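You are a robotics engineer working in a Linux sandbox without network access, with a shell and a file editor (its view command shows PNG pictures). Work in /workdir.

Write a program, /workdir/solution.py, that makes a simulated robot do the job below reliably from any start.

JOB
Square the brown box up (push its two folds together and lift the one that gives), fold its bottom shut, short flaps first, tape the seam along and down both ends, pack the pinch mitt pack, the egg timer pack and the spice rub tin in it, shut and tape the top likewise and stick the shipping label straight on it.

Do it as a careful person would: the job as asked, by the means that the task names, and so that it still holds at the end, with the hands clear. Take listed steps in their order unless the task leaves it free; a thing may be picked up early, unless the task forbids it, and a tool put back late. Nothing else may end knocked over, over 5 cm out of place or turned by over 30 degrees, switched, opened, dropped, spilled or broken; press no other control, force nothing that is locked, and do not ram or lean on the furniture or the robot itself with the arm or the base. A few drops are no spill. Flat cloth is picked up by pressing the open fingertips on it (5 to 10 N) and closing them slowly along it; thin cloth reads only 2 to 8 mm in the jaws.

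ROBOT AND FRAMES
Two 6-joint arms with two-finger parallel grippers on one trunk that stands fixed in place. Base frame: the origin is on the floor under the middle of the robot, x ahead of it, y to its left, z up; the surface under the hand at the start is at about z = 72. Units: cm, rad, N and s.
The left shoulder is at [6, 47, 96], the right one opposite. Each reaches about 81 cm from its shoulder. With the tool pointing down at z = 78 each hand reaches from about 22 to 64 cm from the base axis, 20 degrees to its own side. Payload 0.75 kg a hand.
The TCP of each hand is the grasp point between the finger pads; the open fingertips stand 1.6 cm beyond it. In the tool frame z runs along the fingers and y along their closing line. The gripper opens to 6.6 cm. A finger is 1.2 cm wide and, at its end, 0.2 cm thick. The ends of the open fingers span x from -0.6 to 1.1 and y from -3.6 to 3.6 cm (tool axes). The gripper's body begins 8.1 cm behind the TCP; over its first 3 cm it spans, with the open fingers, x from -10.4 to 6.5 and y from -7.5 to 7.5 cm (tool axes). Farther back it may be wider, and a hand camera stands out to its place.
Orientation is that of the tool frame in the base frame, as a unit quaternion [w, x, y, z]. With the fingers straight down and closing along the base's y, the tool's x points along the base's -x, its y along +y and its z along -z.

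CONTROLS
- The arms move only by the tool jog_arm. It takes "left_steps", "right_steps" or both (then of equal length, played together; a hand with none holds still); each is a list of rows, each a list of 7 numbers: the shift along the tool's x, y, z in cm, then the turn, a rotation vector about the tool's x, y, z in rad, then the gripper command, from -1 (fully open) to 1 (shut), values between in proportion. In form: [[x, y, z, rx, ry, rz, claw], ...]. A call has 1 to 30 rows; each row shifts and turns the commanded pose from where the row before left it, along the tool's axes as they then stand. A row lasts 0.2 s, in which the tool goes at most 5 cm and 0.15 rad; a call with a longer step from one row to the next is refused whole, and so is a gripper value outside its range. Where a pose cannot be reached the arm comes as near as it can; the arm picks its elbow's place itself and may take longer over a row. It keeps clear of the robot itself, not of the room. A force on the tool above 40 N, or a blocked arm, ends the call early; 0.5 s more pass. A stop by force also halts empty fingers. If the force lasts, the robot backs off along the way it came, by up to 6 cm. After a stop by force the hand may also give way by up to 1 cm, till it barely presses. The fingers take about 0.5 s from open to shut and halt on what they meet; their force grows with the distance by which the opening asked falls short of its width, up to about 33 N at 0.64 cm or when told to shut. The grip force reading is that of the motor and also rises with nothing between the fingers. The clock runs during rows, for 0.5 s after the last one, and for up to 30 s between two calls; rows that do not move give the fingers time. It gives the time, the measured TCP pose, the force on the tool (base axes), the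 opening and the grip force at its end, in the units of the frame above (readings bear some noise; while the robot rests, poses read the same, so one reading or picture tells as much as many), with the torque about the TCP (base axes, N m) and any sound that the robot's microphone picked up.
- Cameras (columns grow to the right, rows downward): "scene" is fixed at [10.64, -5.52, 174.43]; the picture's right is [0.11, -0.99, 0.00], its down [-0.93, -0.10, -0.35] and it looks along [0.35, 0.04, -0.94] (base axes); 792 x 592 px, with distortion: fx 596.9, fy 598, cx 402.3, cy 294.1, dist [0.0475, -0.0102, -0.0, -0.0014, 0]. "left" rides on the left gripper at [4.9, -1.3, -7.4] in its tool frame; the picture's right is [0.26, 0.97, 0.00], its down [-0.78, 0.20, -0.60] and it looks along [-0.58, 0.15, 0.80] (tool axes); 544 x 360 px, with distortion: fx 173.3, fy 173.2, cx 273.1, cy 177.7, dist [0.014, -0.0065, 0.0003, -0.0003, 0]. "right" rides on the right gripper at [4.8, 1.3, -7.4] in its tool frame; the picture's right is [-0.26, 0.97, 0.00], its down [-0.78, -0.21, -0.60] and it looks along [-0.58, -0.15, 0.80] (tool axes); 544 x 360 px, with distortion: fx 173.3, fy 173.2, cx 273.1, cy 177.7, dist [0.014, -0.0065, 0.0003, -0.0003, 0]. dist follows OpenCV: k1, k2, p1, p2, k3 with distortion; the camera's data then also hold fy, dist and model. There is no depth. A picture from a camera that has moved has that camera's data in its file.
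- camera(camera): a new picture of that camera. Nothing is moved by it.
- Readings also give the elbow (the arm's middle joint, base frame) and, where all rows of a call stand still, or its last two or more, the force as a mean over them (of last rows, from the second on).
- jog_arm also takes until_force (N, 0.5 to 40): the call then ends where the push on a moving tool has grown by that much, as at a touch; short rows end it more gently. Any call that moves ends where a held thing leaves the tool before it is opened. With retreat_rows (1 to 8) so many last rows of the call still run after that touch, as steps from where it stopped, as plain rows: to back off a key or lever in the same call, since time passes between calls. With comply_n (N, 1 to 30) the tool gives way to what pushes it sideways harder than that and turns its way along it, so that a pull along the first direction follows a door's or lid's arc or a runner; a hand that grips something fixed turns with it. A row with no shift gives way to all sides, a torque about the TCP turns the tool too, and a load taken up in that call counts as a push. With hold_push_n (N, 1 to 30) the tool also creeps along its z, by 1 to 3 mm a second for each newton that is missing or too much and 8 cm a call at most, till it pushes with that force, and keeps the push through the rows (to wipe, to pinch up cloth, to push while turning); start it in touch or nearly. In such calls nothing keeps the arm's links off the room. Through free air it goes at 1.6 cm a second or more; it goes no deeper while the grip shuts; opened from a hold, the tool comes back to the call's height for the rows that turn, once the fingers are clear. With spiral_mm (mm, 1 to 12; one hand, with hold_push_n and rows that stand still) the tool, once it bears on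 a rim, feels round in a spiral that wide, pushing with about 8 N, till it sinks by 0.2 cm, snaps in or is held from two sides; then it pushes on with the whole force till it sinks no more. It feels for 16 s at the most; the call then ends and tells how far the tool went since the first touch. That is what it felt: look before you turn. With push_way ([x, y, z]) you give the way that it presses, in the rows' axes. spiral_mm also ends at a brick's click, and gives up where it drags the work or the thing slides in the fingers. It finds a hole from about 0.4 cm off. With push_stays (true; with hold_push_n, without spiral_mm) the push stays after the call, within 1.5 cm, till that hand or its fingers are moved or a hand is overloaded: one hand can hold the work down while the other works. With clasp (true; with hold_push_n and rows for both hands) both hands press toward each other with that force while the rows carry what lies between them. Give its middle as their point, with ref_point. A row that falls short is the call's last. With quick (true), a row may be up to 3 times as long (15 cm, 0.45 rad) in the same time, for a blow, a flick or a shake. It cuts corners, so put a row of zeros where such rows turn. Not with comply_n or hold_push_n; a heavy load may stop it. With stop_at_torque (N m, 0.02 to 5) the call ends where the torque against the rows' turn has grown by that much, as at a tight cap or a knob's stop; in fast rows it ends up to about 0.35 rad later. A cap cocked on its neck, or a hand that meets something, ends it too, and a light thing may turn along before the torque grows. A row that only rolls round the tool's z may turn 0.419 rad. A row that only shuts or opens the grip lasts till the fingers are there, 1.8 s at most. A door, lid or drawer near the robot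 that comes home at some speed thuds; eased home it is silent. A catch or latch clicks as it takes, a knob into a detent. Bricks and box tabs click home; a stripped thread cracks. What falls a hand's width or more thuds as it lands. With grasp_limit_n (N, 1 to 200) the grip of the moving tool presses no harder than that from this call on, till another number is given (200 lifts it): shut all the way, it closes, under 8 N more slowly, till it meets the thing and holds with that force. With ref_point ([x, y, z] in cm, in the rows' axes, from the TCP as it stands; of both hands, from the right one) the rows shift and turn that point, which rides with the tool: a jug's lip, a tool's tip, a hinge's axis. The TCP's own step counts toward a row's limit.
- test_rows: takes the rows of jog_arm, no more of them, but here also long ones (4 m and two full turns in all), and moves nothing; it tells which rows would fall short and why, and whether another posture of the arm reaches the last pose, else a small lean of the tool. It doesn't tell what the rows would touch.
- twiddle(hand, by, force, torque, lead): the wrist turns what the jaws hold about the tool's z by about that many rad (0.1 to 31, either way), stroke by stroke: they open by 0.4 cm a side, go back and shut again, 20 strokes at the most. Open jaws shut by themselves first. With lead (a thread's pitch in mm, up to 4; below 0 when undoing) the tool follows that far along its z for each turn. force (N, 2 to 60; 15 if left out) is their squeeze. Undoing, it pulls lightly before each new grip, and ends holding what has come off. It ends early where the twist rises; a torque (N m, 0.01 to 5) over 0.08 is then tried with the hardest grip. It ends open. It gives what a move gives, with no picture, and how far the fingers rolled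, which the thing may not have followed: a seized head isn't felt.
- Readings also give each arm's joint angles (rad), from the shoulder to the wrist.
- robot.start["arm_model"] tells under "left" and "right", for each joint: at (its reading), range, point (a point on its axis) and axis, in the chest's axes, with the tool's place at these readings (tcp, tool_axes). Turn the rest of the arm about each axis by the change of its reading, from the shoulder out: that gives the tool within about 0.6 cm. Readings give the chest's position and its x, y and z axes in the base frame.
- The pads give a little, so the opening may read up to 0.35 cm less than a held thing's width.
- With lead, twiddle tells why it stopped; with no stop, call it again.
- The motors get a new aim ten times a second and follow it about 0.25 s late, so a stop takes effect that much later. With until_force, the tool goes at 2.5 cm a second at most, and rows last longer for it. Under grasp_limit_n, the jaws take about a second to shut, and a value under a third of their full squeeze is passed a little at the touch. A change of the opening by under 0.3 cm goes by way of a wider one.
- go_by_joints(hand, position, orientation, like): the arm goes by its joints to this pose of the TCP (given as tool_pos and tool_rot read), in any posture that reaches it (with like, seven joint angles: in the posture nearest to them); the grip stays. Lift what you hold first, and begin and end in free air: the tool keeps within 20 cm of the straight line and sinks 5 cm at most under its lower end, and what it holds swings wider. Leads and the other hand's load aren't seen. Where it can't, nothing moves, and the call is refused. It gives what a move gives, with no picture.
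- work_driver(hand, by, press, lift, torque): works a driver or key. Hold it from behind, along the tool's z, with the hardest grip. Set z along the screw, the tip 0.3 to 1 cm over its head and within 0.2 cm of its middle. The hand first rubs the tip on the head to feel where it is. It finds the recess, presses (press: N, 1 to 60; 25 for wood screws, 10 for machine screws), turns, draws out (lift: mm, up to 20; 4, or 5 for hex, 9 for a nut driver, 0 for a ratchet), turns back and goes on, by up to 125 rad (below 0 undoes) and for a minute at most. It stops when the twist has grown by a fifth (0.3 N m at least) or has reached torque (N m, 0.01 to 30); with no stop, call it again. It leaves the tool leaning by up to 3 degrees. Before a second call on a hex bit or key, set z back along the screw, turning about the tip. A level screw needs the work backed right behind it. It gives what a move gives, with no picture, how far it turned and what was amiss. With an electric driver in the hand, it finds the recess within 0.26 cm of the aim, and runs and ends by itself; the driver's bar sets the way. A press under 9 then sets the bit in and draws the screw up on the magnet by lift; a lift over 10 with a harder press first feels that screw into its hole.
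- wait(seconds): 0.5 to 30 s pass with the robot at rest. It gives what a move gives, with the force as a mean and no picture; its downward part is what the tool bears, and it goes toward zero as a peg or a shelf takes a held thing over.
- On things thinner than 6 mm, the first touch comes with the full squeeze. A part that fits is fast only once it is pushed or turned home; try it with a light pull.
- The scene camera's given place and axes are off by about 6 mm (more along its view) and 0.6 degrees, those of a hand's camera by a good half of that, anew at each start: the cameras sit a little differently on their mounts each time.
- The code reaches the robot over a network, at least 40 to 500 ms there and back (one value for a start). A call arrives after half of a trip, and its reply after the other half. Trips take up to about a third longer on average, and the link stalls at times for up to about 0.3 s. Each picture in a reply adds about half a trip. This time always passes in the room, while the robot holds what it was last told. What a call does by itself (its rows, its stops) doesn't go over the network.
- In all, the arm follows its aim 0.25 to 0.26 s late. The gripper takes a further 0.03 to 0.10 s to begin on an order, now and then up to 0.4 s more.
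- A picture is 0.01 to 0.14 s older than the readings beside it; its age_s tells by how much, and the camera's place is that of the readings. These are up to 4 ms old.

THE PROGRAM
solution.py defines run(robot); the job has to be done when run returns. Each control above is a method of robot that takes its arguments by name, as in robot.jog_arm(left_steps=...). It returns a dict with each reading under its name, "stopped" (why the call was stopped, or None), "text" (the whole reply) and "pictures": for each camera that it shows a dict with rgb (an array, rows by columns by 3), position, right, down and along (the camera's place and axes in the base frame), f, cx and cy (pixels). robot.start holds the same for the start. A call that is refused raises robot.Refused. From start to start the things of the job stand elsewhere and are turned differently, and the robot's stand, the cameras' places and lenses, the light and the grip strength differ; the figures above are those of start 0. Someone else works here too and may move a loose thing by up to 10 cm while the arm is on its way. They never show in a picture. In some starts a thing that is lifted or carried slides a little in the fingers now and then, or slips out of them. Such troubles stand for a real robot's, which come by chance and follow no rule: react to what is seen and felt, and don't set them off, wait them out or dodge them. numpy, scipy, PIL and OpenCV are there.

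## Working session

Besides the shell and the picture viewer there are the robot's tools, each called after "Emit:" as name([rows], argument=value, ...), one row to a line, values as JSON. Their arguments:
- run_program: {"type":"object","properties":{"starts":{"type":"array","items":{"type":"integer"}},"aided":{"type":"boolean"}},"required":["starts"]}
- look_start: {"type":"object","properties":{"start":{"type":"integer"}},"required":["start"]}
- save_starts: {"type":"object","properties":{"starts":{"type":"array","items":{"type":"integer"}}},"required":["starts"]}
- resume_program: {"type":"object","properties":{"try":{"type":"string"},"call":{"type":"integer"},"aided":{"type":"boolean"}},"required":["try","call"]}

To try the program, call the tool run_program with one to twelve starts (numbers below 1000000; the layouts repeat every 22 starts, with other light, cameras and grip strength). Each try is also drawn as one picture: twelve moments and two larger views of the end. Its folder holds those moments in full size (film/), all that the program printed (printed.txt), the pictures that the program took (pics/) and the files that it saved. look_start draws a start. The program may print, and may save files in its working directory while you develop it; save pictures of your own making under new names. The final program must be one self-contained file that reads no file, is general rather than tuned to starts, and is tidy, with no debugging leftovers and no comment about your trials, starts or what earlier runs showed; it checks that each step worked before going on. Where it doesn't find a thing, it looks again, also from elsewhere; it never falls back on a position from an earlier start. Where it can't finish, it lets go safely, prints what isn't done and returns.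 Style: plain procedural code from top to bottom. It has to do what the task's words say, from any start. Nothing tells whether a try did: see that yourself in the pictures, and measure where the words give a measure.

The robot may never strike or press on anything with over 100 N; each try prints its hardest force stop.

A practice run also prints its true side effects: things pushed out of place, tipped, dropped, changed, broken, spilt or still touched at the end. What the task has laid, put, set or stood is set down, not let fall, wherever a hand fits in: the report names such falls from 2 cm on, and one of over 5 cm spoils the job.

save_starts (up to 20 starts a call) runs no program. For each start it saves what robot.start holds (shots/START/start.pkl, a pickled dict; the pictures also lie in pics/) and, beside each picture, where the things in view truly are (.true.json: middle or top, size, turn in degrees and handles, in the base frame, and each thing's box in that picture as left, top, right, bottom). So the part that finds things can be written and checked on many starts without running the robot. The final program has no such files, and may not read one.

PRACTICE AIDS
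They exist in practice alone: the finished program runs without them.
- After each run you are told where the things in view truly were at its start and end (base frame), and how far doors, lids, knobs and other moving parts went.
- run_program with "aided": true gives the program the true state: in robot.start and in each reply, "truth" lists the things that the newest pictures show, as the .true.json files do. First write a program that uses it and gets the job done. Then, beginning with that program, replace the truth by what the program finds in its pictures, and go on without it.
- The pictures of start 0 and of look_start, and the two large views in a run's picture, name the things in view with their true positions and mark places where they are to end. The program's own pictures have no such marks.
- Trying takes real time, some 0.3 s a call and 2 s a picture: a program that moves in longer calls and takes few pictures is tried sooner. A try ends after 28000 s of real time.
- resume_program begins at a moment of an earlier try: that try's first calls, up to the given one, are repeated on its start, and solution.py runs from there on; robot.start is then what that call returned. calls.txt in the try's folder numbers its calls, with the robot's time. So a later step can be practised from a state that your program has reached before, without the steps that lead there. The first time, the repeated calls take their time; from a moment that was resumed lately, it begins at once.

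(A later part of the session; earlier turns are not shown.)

View /workdir/view/m1.png

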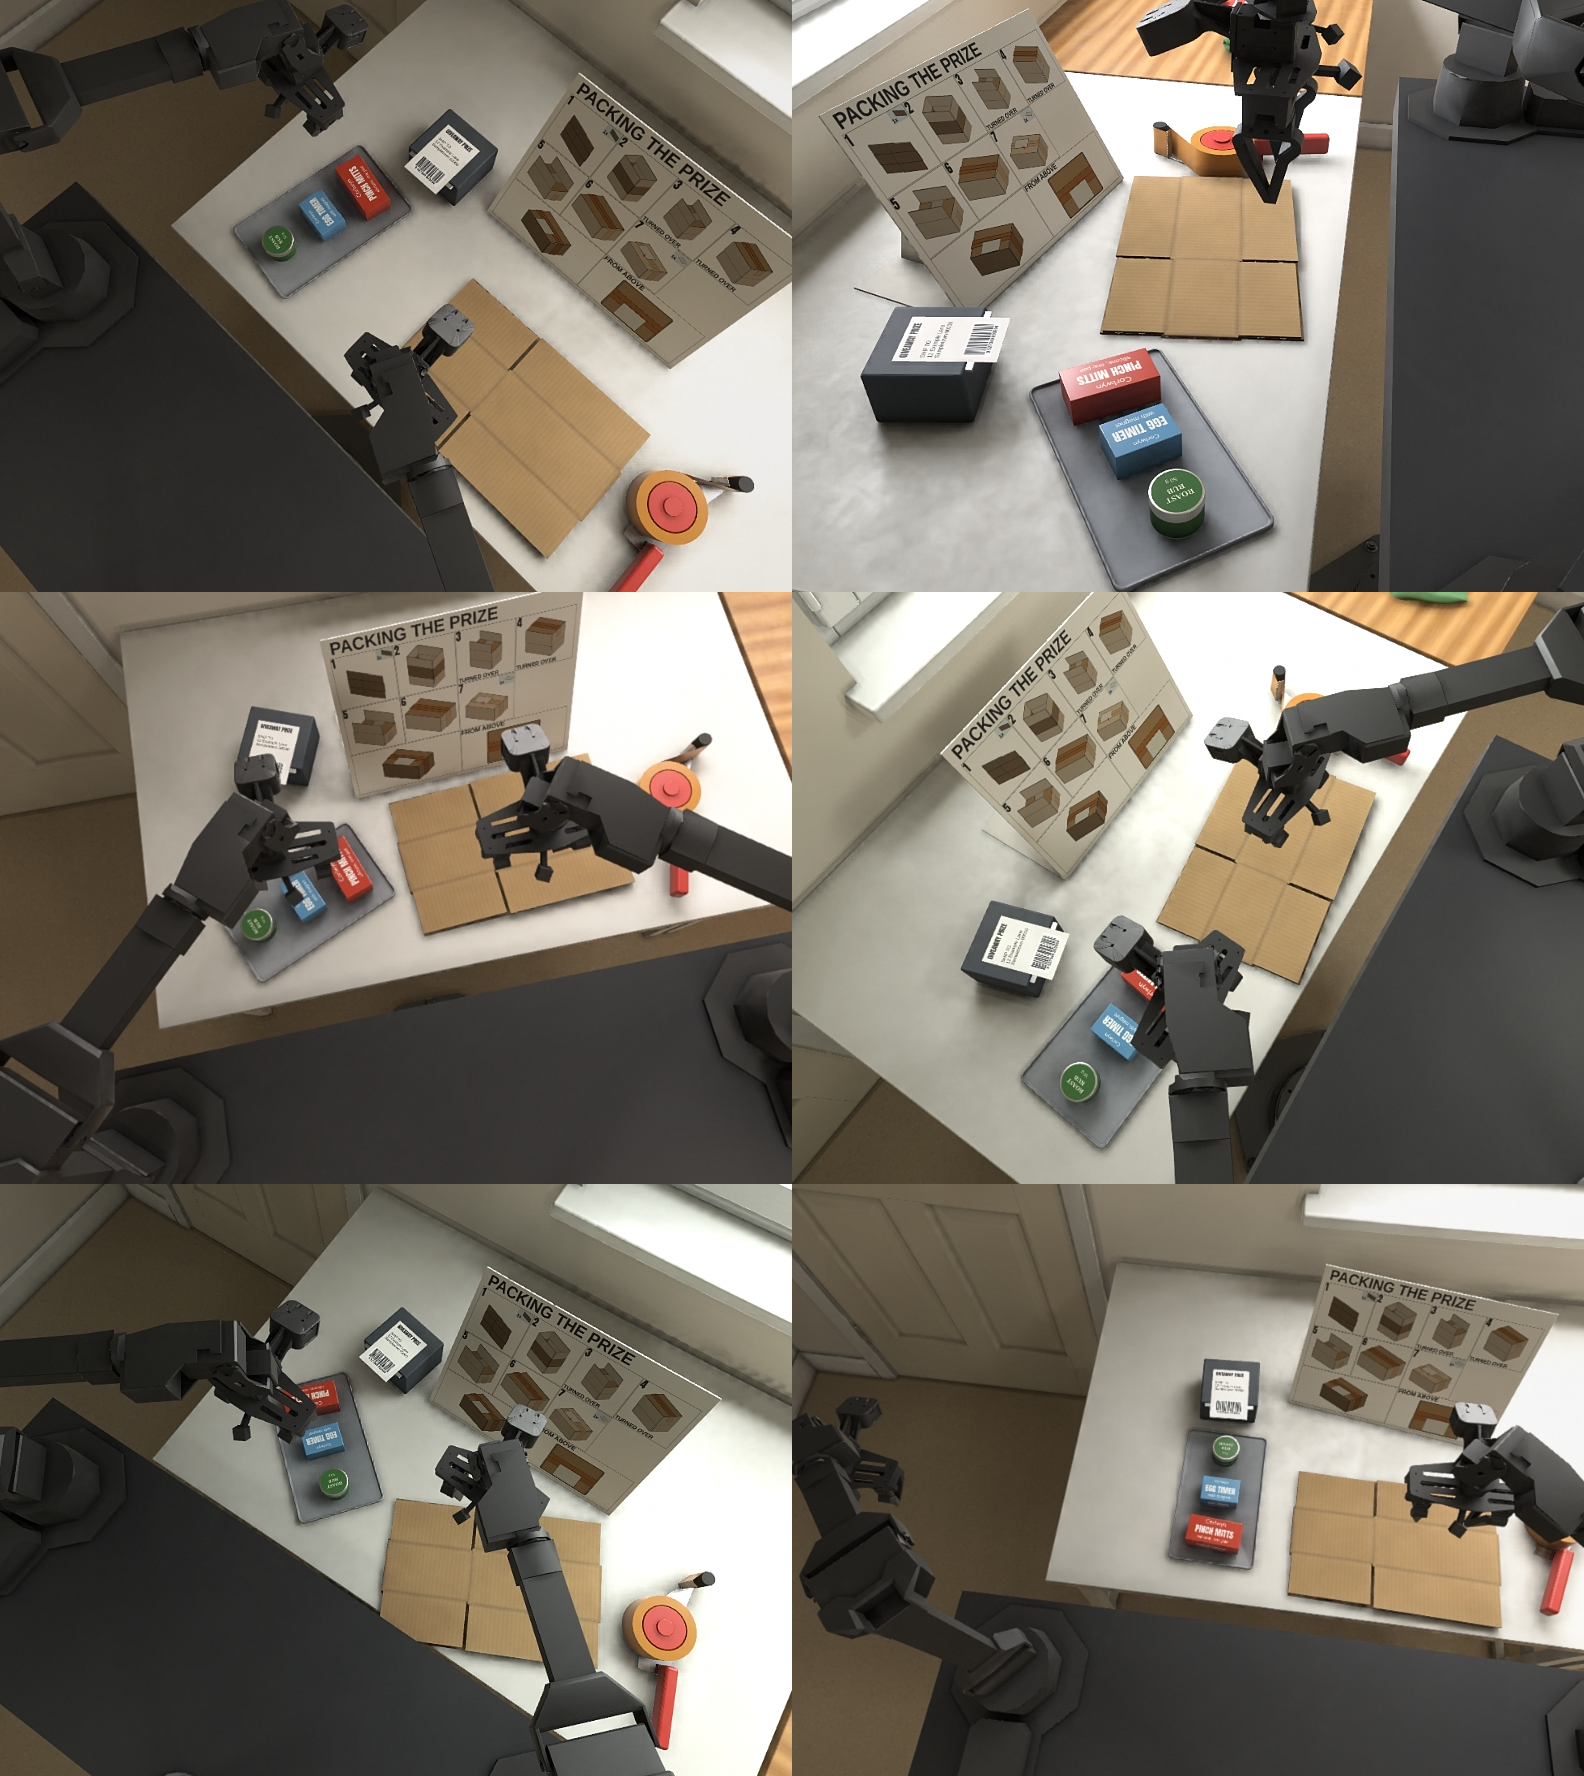

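View /workdir/view/m2.png

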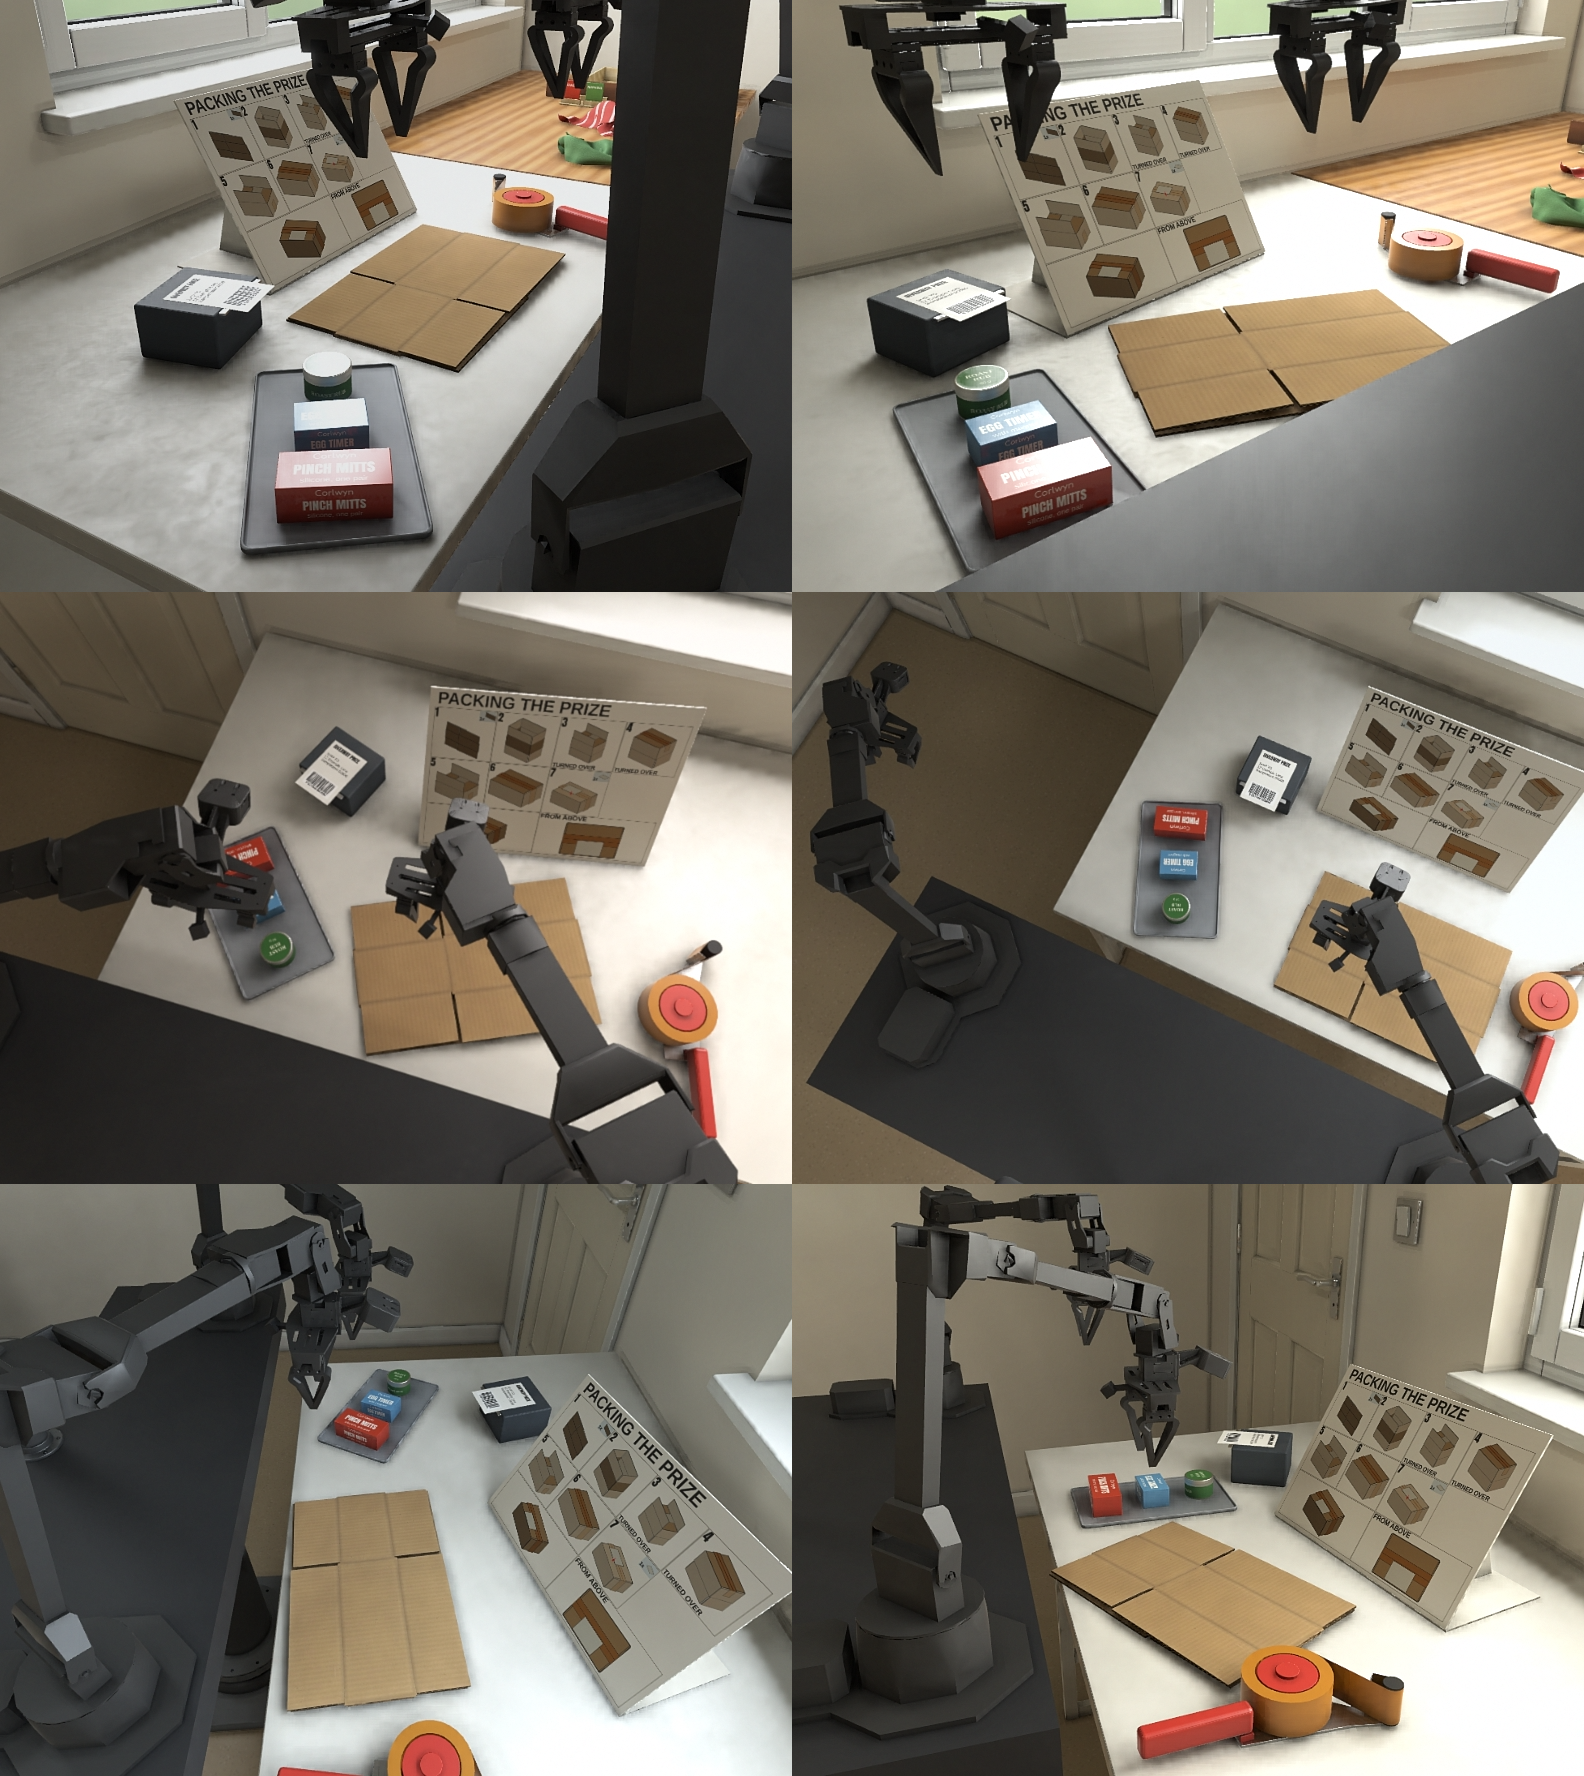

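```bash
cd /workdir; python3 - <<'E'
import json
for s in range(40):
    names=set();o=''
    for c in ('left','right','scene'):
        for t in json.load(open(f'shots/{s}/pics/000_{c}.true.json'))['things']:
            if ('tape' in t['name'] or 'leaflet' in t['name'] or 'feeder' in t['name']) and t['name'] not in names:
                names.add(t['name']); o+=f" | {t['name']} {t['centre']} {t.get('size')} {t.get('yaw')} {t.get('handles','')}"
    print(s,o)
al=set()
for s in range(40):
    for c in ('left','right','scene'):
        for t in json.load(open(f'shots/{s}/pics/000_{c}.true.json'))['things']: al.add(t['name'])
print(al)
E
```

```text
0  | red tape gun [41.9, -45.5, 74.9] [30.7, 12.5, 5.8] -17.0 [[32.5, -44.4, 74.9]]
1  | label feeder [65.4, 21.1, 75.7] [12.0, 11.8, 7.5] -68.0 
2  | label feeder [65.6, 16.0, 75.7] [12.0, 11.8, 7.5] -59.0 
3 
4  | box leaflet [75.0, -16.2, 85.3] [42.0, 19.3, 26.5] -79.0 
5  | label feeder [66.2, 26.4, 75.7] [12.0, 11.8, 7.5] -73.0 
6  | label feeder [67.3, 21.0, 75.7] [12.0, 11.8, 7.5] -90.0 
7  | red tape gun [42.7, -43.7, 74.9] [30.7, 12.5, 5.8] 15.0 [[34.2, -47.8, 74.9]]
8  | box leaflet [68.8, -11.1, 85.3] [42.0, 19.3, 26.5] -87.0 
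9  | label feeder [65.5, 13.5, 75.7] [12.0, 11.8, 7.5] -72.0 
10  | box leaflet [67.7, -15.8, 85.3] [42.0, 19.3, 26.5] -92.0 
11 
12  | label feeder [66.1, 13.8, 75.7] [12.0, 11.8, 7.5] -77.0 
13  | label feeder [68.3, 12.8, 75.7] [12.0, 11.8, 7.5] -74.0 
14  | box leaflet [71.5, -29.9, 85.3] [42.0, 19.3, 26.5] -79.0 
15 
16  | label feeder [70.5, 14.0, 75.7] [12.0, 11.8, 7.5] -78.0 
17 
18 
19  | label feeder [67.3, 16.0, 75.7] [12.0, 11.8, 7.5] -90.0 
20  | label feeder [56.3, 2.6, 75.7] [12.0, 11.8, 7.5] -79.0 
21  | label feeder [66.9, 10.9, 75.7] [12.0, 11.8, 7.5] -74.0 
22  | red tape gun [41.9, -45.5, 74.9] [30.7, 12.5, 5.8] -17.0 [[32.4, -44.5, 74.9]]
23  | label feeder [65.4, 21.2, 75.7] [12.0, 11.8, 7.5] -68.0 
24  | label feeder [65.6, 16.0, 75.7] [12.0, 11.8, 7.5] -59.0 
25 
26  | label feeder [68.1, 20.8, 75.7] [12.0, 11.8, 7.5] -74.0 
27  | label feeder [66.2, 26.4, 75.7] [12.0, 11.8, 7.5] -73.0 
28  | label feeder [67.3, 21.0, 75.7] [12.0, 11.8, 7.5] -90.0 
29 
30 
31  | label feeder [65.5, 13.5, 75.7] [12.0, 11.8, 7.5] -72.0 
32  | box leaflet [67.7, -15.8, 85.3] [42.0, 19.3, 26.5] -92.0 
33  | label feeder [67.5, 18.6, 75.7] [12.0, 11.8, 7.5] -87.0 
34  | label feeder [66.1, 13.8, 75.7] [12.0, 11.8, 7.5] -77.0 
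35 
36 
37 
38 
39 
{'brown box front top flap', 'brown box inside', 'brown box right bottom flap', 'brown box left bottom flap', 'brown box', 'label feeder', 'pinch mitt pack', 'brown box front bottom flap', 'shipping label', 'brown box back wall', 'spice rub tin', 'red tape gun', 'brown box right wall', 'egg timer pack', 'brown box back top flap', 'prize tray', 'brown box back bottom flap', 'brown box left top flap', 'brown box right top flap', 'brown box left wall', 'box leaflet'}
```

```bash
cd /workdir; cat > dev/base0.py <<'E'
import numpy as np, cv2, pickle, json, time
from scipy.spatial.transform import Rotation as Rot
np.set_printoptions(precision=2, suppress=True, linewidth=160)
S = {}
def V(*a): return np.array(a, float)
def unit(v): v = np.asarray(v, float); return v / np.linalg.norm(v)
def qR(q): return Rot.from_quat([q[1], q[2], q[3], q[0]]).as_matrix()
def Rq(R): x, y, z, w = Rot.from_matrix(R).as_quat(); return [w, x, y, z]
def rv(v): return Rot.from_rotvec(v).as_matrix()
def lg(R): return Rot.from_matrix(R).as_rotvec()
def Rz(d): return rv([0, 0, np.radians(d)])
def Ry(d): return rv([0, np.radians(d), 0])
def Rx(d): return rv([np.radians(d), 0, 0])
DOWN = np.diag([-1., 1., -1.])
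def frame(z, y):
    z = unit(z); y = unit(np.asarray(y, float) - z * np.dot(y, z)); return np.column_stack([np.cross(y, z), y, z])
def pose(h):
    r = S['r']; return np.array(r[h + '_tool_pos']), qR(r[h + '_tool_rot'])
def init(robot):
    S['robot'] = robot; S['r'] = robot.start; S['n'] = 0
    S['cmd'] = {h: pose(h) for h in ('left', 'right')}
    S['g'] = {h: -1.0 for h in ('left', 'right')}
def take(r):
    if 'left_tool_pos' in r: S['r'] = r
    return r
def show(tag='', hands=('left', 'right')):
    r = S['r']
    for h in hands:
        p, R = pose(h); cp, cR = S['cmd'][h]
        print(tag, h[0], 't%.1f' % r['clock'], 'p', p, 'dp', p - cp, 'dR', np.degrees(lg(R @ cR.T)), 'F', r[h + '_ft_force'], 'gap', r[h + '_finger_gap'], r[h + '_grip_force'], r['stopped'] or '')
def dense(start, ways, step, turn):
    out = []; p0, R0 = start
    for p1, R1 in ways:
        w = lg(R0.T @ R1); n = max(1, int(np.ceil(max(np.linalg.norm(p1 - p0) / step, np.linalg.norm(w) / turn))))
        out += [(p0 + (p1 - p0) * k / n, R0 @ rv(w * k / n)) for k in range(1, n + 1)]
        p0, R0 = np.asarray(p1, float), R1
    return out
def rows_of(start, poses, g):
    p0, R0 = start; rows = []
    for p, R in poses:
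        rows.append([*map(float, R0.T @ (p - p0)), *map(float, lg(R0.T @ R)), float(g)]); p0, R0 = p, R
    return rows
def go(left=None, right=None, gl=None, gr=None, step=4.0, turn=0.13, hold=0, **kw):
    P = {}
    for h, w, g in (('left', left, gl), ('right', right, gr)):
        if g is not None: S['g'][h] = g
        if w is None and g is None: continue
        if w is None: w = [S['cmd'][h]]
        if isinstance(w, tuple): w = [w]
        P[h] = dense(S['cmd'][h], w, step, turn)
    n = max(len(v) for v in P.values()) + hold
    for h in P: P[h] += [P[h][-1]] * (n - len(P[h]))
    for i in range(0, n, 30):
        a = {h + '_steps': rows_of(S['cmd'][h], P[h][i:i + 30], S['g'][h]) for h in P}
        r = take(S['robot'].jog_arm(**a, **kw))
        for h in P: S['cmd'][h] = P[h][i:i + 30][-1]
        if r['stopped']:
            print('STOP', r['stopped'])
            for h in P: S['cmd'][h] = pose(h)
            break
    return r
def snap(cam, name=None):
    r = S['robot'].camera(camera=cam); p = r['pictures'][cam]
    S['n'] += 1; name = '%02d_%s_%s' % (S['n'], name or '', cam)
    pickle.dump((p, r.get('truth'), {k: v for k, v in S['r'].items() if k not in ('pictures', 'text')}), open(name + '.pkl', 'wb'))
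    cv2.imwrite(name + '.png', p['rgb'][:, :, ::-1])
    return p, r
def truth(r): 
    t = r.get('truth') or []
    if isinstance(t, dict): t = t.get('things', t)
    return {x['name']: x for x in t}
E
cat > dev/e1.py <<'E'
def run(robot):
    init(robot)
    print(type(robot.start.get('truth')), str(robot.start.get('truth'))[:300])
    show('start')
    r = go(gr=-1, hold=2); show('zero', ['right']); print(r['text']); print(list(r.keys()))
    go(gr=-1, hold=2); show('zero', ['right'])
    p, R = S['cmd']['right']
    for d in ([5,0,0],[0,0,0],[0,0,-10],[0,0,0],[0,10,0],[0,0,0]):
        go(right=(p + d, R), hold=2); show(str(d), ['right'])
    # close-ups of the gun
    go(right=(V(44,-44,92), DOWN), left=(V(56,15,92), DOWN), hold=2); show('gun')
    p, r = snap('right','gun'); print(r['text']); print(list(r.keys())); print(r.get('truth'))
    snap('left','lab')
    go(right=(V(50,-45,84), Ry(30) @ DOWN), left=(V(54,15,82), Ry(-30) @ DOWN), hold=2); show('gun')
    snap('right','gun'); snap('left','lab')
    go(right=(V(54,-46,82), Ry(25) @ DOWN), hold=2); show('gun')
    snap('right','gun')
    go(right=[(V(50,-45,88), DOWN), (V(52,-38,86), Rz(-90) @ DOWN),(V(52,-38,78), Rz(-90) @ Ry(-10) @ DOWN)], hold=2); show('gun')
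    snap('right','gun')
    go(right=[(V(52,-38,88), Rz(-90) @ DOWN), (V(50,-45,88), DOWN), (V(52,-57,86), Rz(90) @ DOWN),(V(52,-57,78), Rz(90) @ Ry(-10) @ DOWN)], hold=2); show('gun')
    snap('right','gun')
    go(right=[(V(52,-57,88), Rz(90) @ DOWN), (V(55,-48,88), Rz(150) @ DOWN), (V(62,-50,80), Rz(160) @ DOWN)], hold=2); show('gun')
    snap('right','gun'); snap('scene')
E
cat dev/base0.py dev/e1.py > solution.py
```

```text
(no output)
```

Emit:
run_program(starts=[0], aided=true)

```text
start 0: the program ran to its end; ended at 37 s after 24 calls; force stops 0; side effects: none; picture: runs/004_start0/film.png
truly, at the start (base frame, cm): brown box middle [42.2, -10.5, 72.2], turned -104.0 degrees; pinch mitt pack middle [43.0, 27.9, 74.4], turned 145.0 degrees; brown box inside top [37.9, -9.4, 80.3], turned -104.0 degrees; egg timer pack middle [38.3, 20.2, 74.2], turned 148.0 degrees; spice rub tin middle [33.5, 12.4, 74.4], turned 148.0 degrees; shipping label middle [68.7, 14.7, 79.5], turned -86.0 degrees; brown box back wall middle [38.2, -26.0, 73.1], turned to 178.0 degrees (shut 90.0, open 0.0); brown box left wall middle [43.2, -6.7, 72.8], turned to 2.0 degrees (shut 90.0, open 0.0); brown box front bottom flap middle [33.3, -8.3, 72.2], turned to -0.0 degrees (shut 90.0, open 0.0); brown box back bottom flap middle [29.4, -23.7, 73.1], turned to 0.0 degrees (shut 90.0, open 0.0); brown box left bottom flap middle [34.7, -4.5, 72.8], turned to 0.0 degrees (shut 90.0, open 0.0); prize tray middle [38.3, 20.2, 72.4], turned 148.0 degrees; brown box front top flap middle [51.0, -12.8, 72.2], turned to 0.0 degrees (shut 90.0, open 0.0); brown box back top flap middle [47.0, -28.3, 73.1], turned to 0.0 degrees (shut 90.0, open 0.0); brown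 box left top flap middle [51.7, -8.8, 72.8], turned to 0.0 degrees (shut 90.0, open 0.0); red tape gun middle [41.9, -45.5, 74.9], turned -17.0 degrees
truly, at the end (base frame, cm): pinch mitt pack middle [43.0, 27.9, 74.4], turned 145.0 degrees; brown box inside top [37.9, -9.4, 80.3], turned -104.0 degrees; egg timer pack middle [38.3, 20.2, 74.2], turned 148.0 degrees; spice rub tin middle [33.5, 12.4, 74.4], turned 148.0 degrees; shipping label middle [68.7, 14.7, 79.5], turned -86.0 degrees; red tape gun middle [41.9, -45.5, 74.9], turned -17.0 degrees; prize tray middle [38.3, 20.2, 72.4], turned 148.0 degrees; label feeder middle [71.2, 14.9, 75.7], turned -86.0 degrees; brown box right top flap middle [45.7, -32.1, 72.5], turned to -0.0 degrees (shut 90.0, open 0.0); brown box back top flap middle [47.0, -28.3, 73.1], turned to 0.0 degrees (shut 90.0, open 0.0); brown box left wall middle [43.2, -6.7, 72.8], turned to 2.0 degrees (shut 90.0, open 0.0); brown box left top flap middle [51.7, -8.8, 72.8], turned to 0.0 degrees (shut 90.0, open 0.0); brown box left bottom flap middle [34.7, -4.5, 72.8], turned to 0.0 degrees (shut 90.0, open 0.0); brown box back wall middle [38.2, -26.0, 73.1], turned to 178.0 degrees (shut 90.0, open 0.0); box leaflet middle [78.8, -19.0, 85.3], turned -79.0 degrees; brown box front top flap middle [51.0, -12.8, 72.2], turned to 0.0 degrees (shut 90.0, open 0.0)
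truly, parts that move: brown box back wall turns from 90 (shut) to 0 (open) degrees: 178 at the start, 178 to 178 on the way, 178 at the end; brown box left wall turns from 90 (shut) to 0 (open) degrees: 2 at the start, 2 to 2 on the way, 2 at the end; brown box front bottom flap turns from 90 (shut) to 0 (open) degrees: -0 at the start, -0 to -0 on the way, -0 at the end; brown box back bottom flap turns from 90 (shut) to 0 (open) degrees: 0 at the start, 0 to 0 on the way, 0 at the end; brown box left bottom flap turns from 90 (shut) to 0 (open) degrees: 0 at the start, 0 to 0 on the way, 0 at the end; brown box front top flap turns from 90 (shut) to 0 (open) degrees: 0 at the start, 0 to 0 on the way, 0 at the end; brown box back top flap turns from 90 (shut) to 0 (open) degrees: 0 at the start, 0 to 0 on the way, 0 at the end; brown box left top flap turns from 90 (shut) to 0 (open) degrees: 0 at the start, 0 to 0 on the way, 0 at the end
w': 178.0, 'shut_open': [90.0, 0.0]}, {'name': 'label feeder', 'centre': [71.2, 14.9, 75.7], 'size': [12.0, 11.8, 7.5], 'yaw': -86.0, 'tilt': 0, 'foot_top_z': [72.0, 79.5]}, {'name': 'prize tray', 'centre': [38.3, 20.2, 72.4], 'size': [17.0, 29.0, 0.8], 'yaw': 148.0, 'tilt': 0, 'foot_top_z': [72.0, 72.8]}, {'name': 'brown box back bottom flap', 'centre': [29.4, -23.7, 73.1], 'handles': [[25.3, -26.7, 73.1]], 'moves': 'turns', 'axis': [-0.25, -0.97, 0.0], 'pivot': [33.3, -24.8, 73.1], 'now': 0.0, 'shut_open': [90.0, 0.0]}, {'name': 'brown box left top flap', 'centre': [51.7, -8.8, 72.8], 'handles': [[54.8, -9.6, 72.8]], 'moves': 'turns', 'axis': [0.25, 0.97, -0.03], 'pivot': [47.7, -7.8, 72.8], 'now': 0.0, 'shut_open': [90.0, 0.0]}, {'name': 'brown box left wall', 'centre': [43.2, -6.7, 72.8], 'moves': 'turns', 'axis': [-0.97, 0.25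, 0.0], 'pivot': [41.2, -14.4, 72.9], 'now': 2.0, 'shut_open': [90.0, 0.0]}, {'name': 'brown box front top flap', 'centre': [51.0, -12.8, 72.2], 'handles': [[54.2, -13.6, 72.2]], 'moves': 'turns', 'axis': [-0.25, -0.97, 0.0], 'pivot': [47.1, -11.8, 72.2], 'now': 0.0, 'shut_open': [90.0, 0.0]}, {'name': 'brown box left bottom flap', 'centre': [34.7, -4.5, 72.8], 'handles': [[31.0, -6.1, 72.9]], 'moves': 'turns', 'axis': [-0.25, -0.97, 0.03], 'pivot': [38.7, -5.5, 72.8], 'now': 0.0, 'shut_open': [90.0, 0.0]}]
gun l t17.0 p [52.72 15.58 81.51] dp [-1.28  0.58 -0.49] dR [ 0.83  1.29 -0.01] F [14.1, -11.7, -5.6] gap 6.6 0.2 
gun r t17.0 p [ 48.4  -37.79  85.66] dp [-1.6   7.21  1.66] dR [0.39 0.27 0.13] F [-14.9, -2.6, 0.8] gap 6.6 0.0 
gun l t19.0 p [52.71 15.58 81.54] dp [-1.29  0.58 -0.46] dR [ 0.83  1.29 -0.01] F [11.9, -10.1, -5.6] gap 6.6 0.1 
gun r t19.0 p [ 52.21 -38.62  83.92] dp [-1.79  7.38  1.92] dR [ 0.31  0.65 -0.19] F [-15.3, -1.8, 3.0] gap 6.6 0.0 
gun l t24.2 p [52.7  15.62 81.65] dp [-1.3   0.62 -0.35] dR [ 0.72  1.18 -0.04] F [8.7, -8.3, -5.6] gap 6.6 0.0 
gun r t24.2 p [ 50.39 -31.03  79.56] dp [-1.61  6.97  1.56] dR [0.18 0.57 0.03] F [-10.4, -4.4, 3.6] gap 6.6 0.0 
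gun l t32.4 p [52.68 15.62 81.76] dp [-1.32  0.62 -0.24] dR [ 0.72  1.15 -0.04] F [7.2, -6.8, -4.3] gap 6.6 0.0 
gun r t32.4 p [ 50.68 -50.01  80.06] dp [-1.32  6.99  2.06] dR [ 0.46 -0.09  0.07] F [2.5, 0.0, 4.6] gap 6.6 0.1 
gun l t36.8 p [52.69 15.58 81.84] dp [-1.31  0.58 -0.16] dR [ 0.75  1.15 -0.15] F [4.9, -5.8, -3.5] gap 6.6 0.1 
gun r t36.8 p [ 60.49 -42.85  81.66] dp [-1.51  7.15  1.66] dR [ 0.55  0.48 -0.28] F [-17.8, -1.9, 1.4] gap 6.6 0.1
```

```bash
cd /workdir; ls runs/004_start0 runs/004_start0/*/; head -30 runs/004_start0/printed.txt | cut -c1-330; head -12 runs/004_start0/calls.txt | cut -c1-250
```

```text
runs/004_start0:
01_gun_right.pkl
01_gun_right.png
02_lab_left.pkl
02_lab_left.png
03_gun_right.pkl
03_gun_right.png
04_lab_left.pkl
04_lab_left.png
05_gun_right.pkl
05_gun_right.png
06_gun_right.pkl
06_gun_right.png
07_gun_right.pkl
07_gun_right.png
08_gun_right.pkl
08_gun_right.png
09__scene.pkl
09__scene.png
calls.txt
film
film.png
pics
printed.txt
solution.py

runs/004_start0/film/:
00_0s.png
01_6s.png
02_6s.png
03_11s.png
04_17s.png
05_24s.png
06_24s.png
07_31s.png
08_37s.png
09_37s.png
10_37s.png
11_37s.png

runs/004_start0/pics/:
000_left.json
000_left.png
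000_right.json
000_right.png
000_scene.json
000_scene.png
012_right.json
012_right.png
013_left.json
013_left.png
016_right.json
016_right.png
017_left.json
017_left.png
019_right.json
019_right.png
022_right.json
022_right.png
026_right.json
026_right.png
029_right.json
029_right.png
030_scene.json
030_scene.png
<class 'list'> [{'name': 'brown box', 'centre': [42.2, -10.5, 72.2], 'size': [24.0, 10.1, 0.4], 'yaw': -104.0, 'tilt': 0, 'foot_top_z': [72.0, 72.4]}, {'name': 'pinch mitt pack', 'centre': [43.0, 27.9, 74.4], 'size': [10.5, 5.2, 4.0], 'yaw': 145.0, 'tilt': 0, 'foot_top_z': [72.4, 76.4]}, {'name': 'brown box inside
start l t0.0 p [ 36.65  20.06 101.5 ] dp [0. 0. 0.] dR [0. 0. 0.] F [0.0, 0.3, -0.8] gap 6.6 0.0 
start r t0.0 p [ 38.39 -16.17  98.66] dp [0. 0. 0.] dR [0. 0. 0.] F [0.4, 0.8, 0.7] gap 6.6 0.1 
zero r t1.2 p [ 38.4  -16.21  98.66] dp [ 0.01 -0.04  0.  ] dR [-0.11 -0.    0.  ] F [-0.1, 0.2, -0.2] gap 6.6 0.0 
clock: 1.2
left_tool_pos: [36.63, 20.01, 101.5]
left_tool_rot: [-0.006, 0.002, 1.0, 0.004]
left_ft_force: [-1.7, 0.7, -1.9]
left_mean force: [-1.52, 0.85, -0.72]
left_wrist_torque: [0.03, -0.17, 0.0]
left_finger_gap: 6.6
left_grip_force: 0.0
left_joint angles: [0.723, 0.182, 0.0, 1.487, 0.002, 1.489, 0.717]
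left_elbow: [14.46, 39.34, 124.41]
right_tool_pos: [38.4, -16.21, 98.66]
right_tool_rot: [-0.005, -0.003, 1.0, -0.006]
right_ft_force: [-0.1, 0.2, -0.2]
right_mean force: [0.03, -0.19, -0.04]
right_wrist_torque: [0.14, -0.03, 0.03]
right_finger_gap: 6.6
right_grip_force: 0.0
right_joint angles: [0.761, 0.326, 0.0, 1.374, -0.002, 1.457, 0.756]
right_elbow: [17.12, -36.68, 122.4]
right joints allow a turn about the tool's z of: [2.269, -3.665]
chest position: [-0.0, 0.01, 96.0]
chest axes: [[1.0, 0.0, 0.0], [0.0, 1.0, 0.0], [0.0, 0.0, 1.0]]
['stopped', 'text', 'clock', 'left_tool_pos', 'left_tool_rot', 'left_ft_force', 'left_mean force', 'left_wrist_torque', 'left_finger_gap', 'left_grip_force', 'left_joint angles', 'left_elbow', 'right_tool_pos', 'right_tool_rot', 'right_ft_force', 'right_mean force', 'right_wrist_torque', 'right_finger_gap', 'right_grip_force', '
zero r t2.5 p [ 38.4  -16.21  98.65] dp [ 0.01 -0.04 -0.01] dR [-0.11 -0.    0.  ] F [-0.4, -0.2, -0.6] gap 6.6 0.0 
[5, 0, 0] r t4.0 p [ 43.33 -16.14  98.75] dp [-0.06  0.03  0.09] dR [-0.   -0.12 -0.23] F [-12.1, -10.0, -3.6] gap 6.6 0.0 
[0, 0, 0] r t5.4 p [ 38.57 -16.06  98.  ] dp [ 0.18  0.11 -0.66] dR [-0.8   0.69  0.12] F [12.5, 12.4, 1.8] gap 6.6 0.0 
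1 1.2 s jog_arm
2 2.5 s jog_arm
3 4.0 s jog_arm
4 5.4 s jog_arm
5 7.1 s jog_arm
6 9.0 s jog_arm
7 10.6 s jog_arm
8 12.3 s jog_arm
9 14.3 s jog_arm
10 14.4 s camera
11 14.7 s camera
12 17.0 s jog_arm
```

```bash
cd /workdir; grep -E "^\[[-0-9]|^gun" runs/004_start0/printed.txt | cut -c1-200|head -9; cat > dev/mont.py <<'E'
import cv2,sys,numpy as np
# usage: mont.py cols scale files...
cols=int(sys.argv[1]); sc=float(sys.argv[2]); fs=sys.argv[3:]
ims=[]
for f in fs:
    crop=None
    if '@' in f: f,c=f.split('@'); crop=list(map(int,c.split(',')))
    im=cv2.imread(f)
    if crop: im=im[crop[1]:crop[3],crop[0]:crop[2]]
    im=cv2.resize(im,None,fx=sc,fy=sc,interpolation=cv2.INTER_CUBIC if sc>1 else cv2.INTER_AREA)
    cv2.putText(im,f.split('/')[-1][:-4],(3,12),0,0.45,(0,255,255),1); ims.append(im)
H=max(i.shape[0] for i in ims);W=max(i.shape[1] for i in ims)
rows=(len(ims)+cols-1)//cols
o=np.zeros((rows*H,cols*W,3),np.uint8)
for k,i in enumerate(ims): o[k//cols*H:k//cols*H+i.shape[0],k%cols*W:k%cols*W+i.shape[1]]=i
cv2.imwrite('/workdir/view/v.png',o)
E
python3 dev/mont.py 2 1.4 runs/004_start0/0[1-8]*.png
```

```text
[5, 0, 0] r t4.0 p [ 43.33 -16.14  98.75] dp [-0.06  0.03  0.09] dR [-0.   -0.12 -0.23] F [-12.1, -10.0, -3.6] gap 6.6 0.0 
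[0, 0, 0] r t5.4 p [ 38.57 -16.06  98.  ] dp [ 0.18  0.11 -0.66] dR [-0.8   0.69  0.12] F [12.5, 12.4, 1.8] gap 6.6 0.0 
[0, 0, -10] r t7.1 p [ 38.37 -16.05  89.39] dp [-0.02  0.12  0.73] dR [ 0.23 -0.46 -0.11] F [1.9, -0.1, 4.2] gap 6.6 0.0 
[0, 0, 0] r t9.0 p [ 38.33 -16.17  97.68] dp [-0.06  0.   -0.98] dR [-0.92  0.8  -0.11] F [2.3, 2.7, -5.7] gap 6.6 0.1 
[0, 10, 0] r t10.6 p [38.45 -6.54 98.71] dp [ 0.06 -0.37  0.05] dR [-0.11 -0.23  0.  ] F [-11.8, -15.4, -4.7] gap 6.6 0.2 
[0, 0, 0] r t12.3 p [ 38.54 -16.37  98.11] dp [ 0.15 -0.2  -0.55] dR [-0.81  0.57 -0.34] F [11.7, 12.0, 1.4] gap 6.6 0.1 
gun l t14.3 p [54.6  15.05 92.76] dp [-1.4   0.05  0.76] dR [0.   0.23 0.23] F [-6.5, 4.5, 0.2] gap 6.6 0.0 
gun r t14.3 p [ 42.55 -36.94  92.98] dp [-1.45  7.06  0.98] dR [-0.34  1.03 -0.11] F [10.9, 3.3, 0.1] gap 6.6 0.1 
gun l t17.0 p [52.72 15.58 81.51] dp [-1.28  0.58 -0.49] dR [ 0.83  1.29 -0.01] F [14.1, -11.7, -5.6] gap 6.6 0.2 
```

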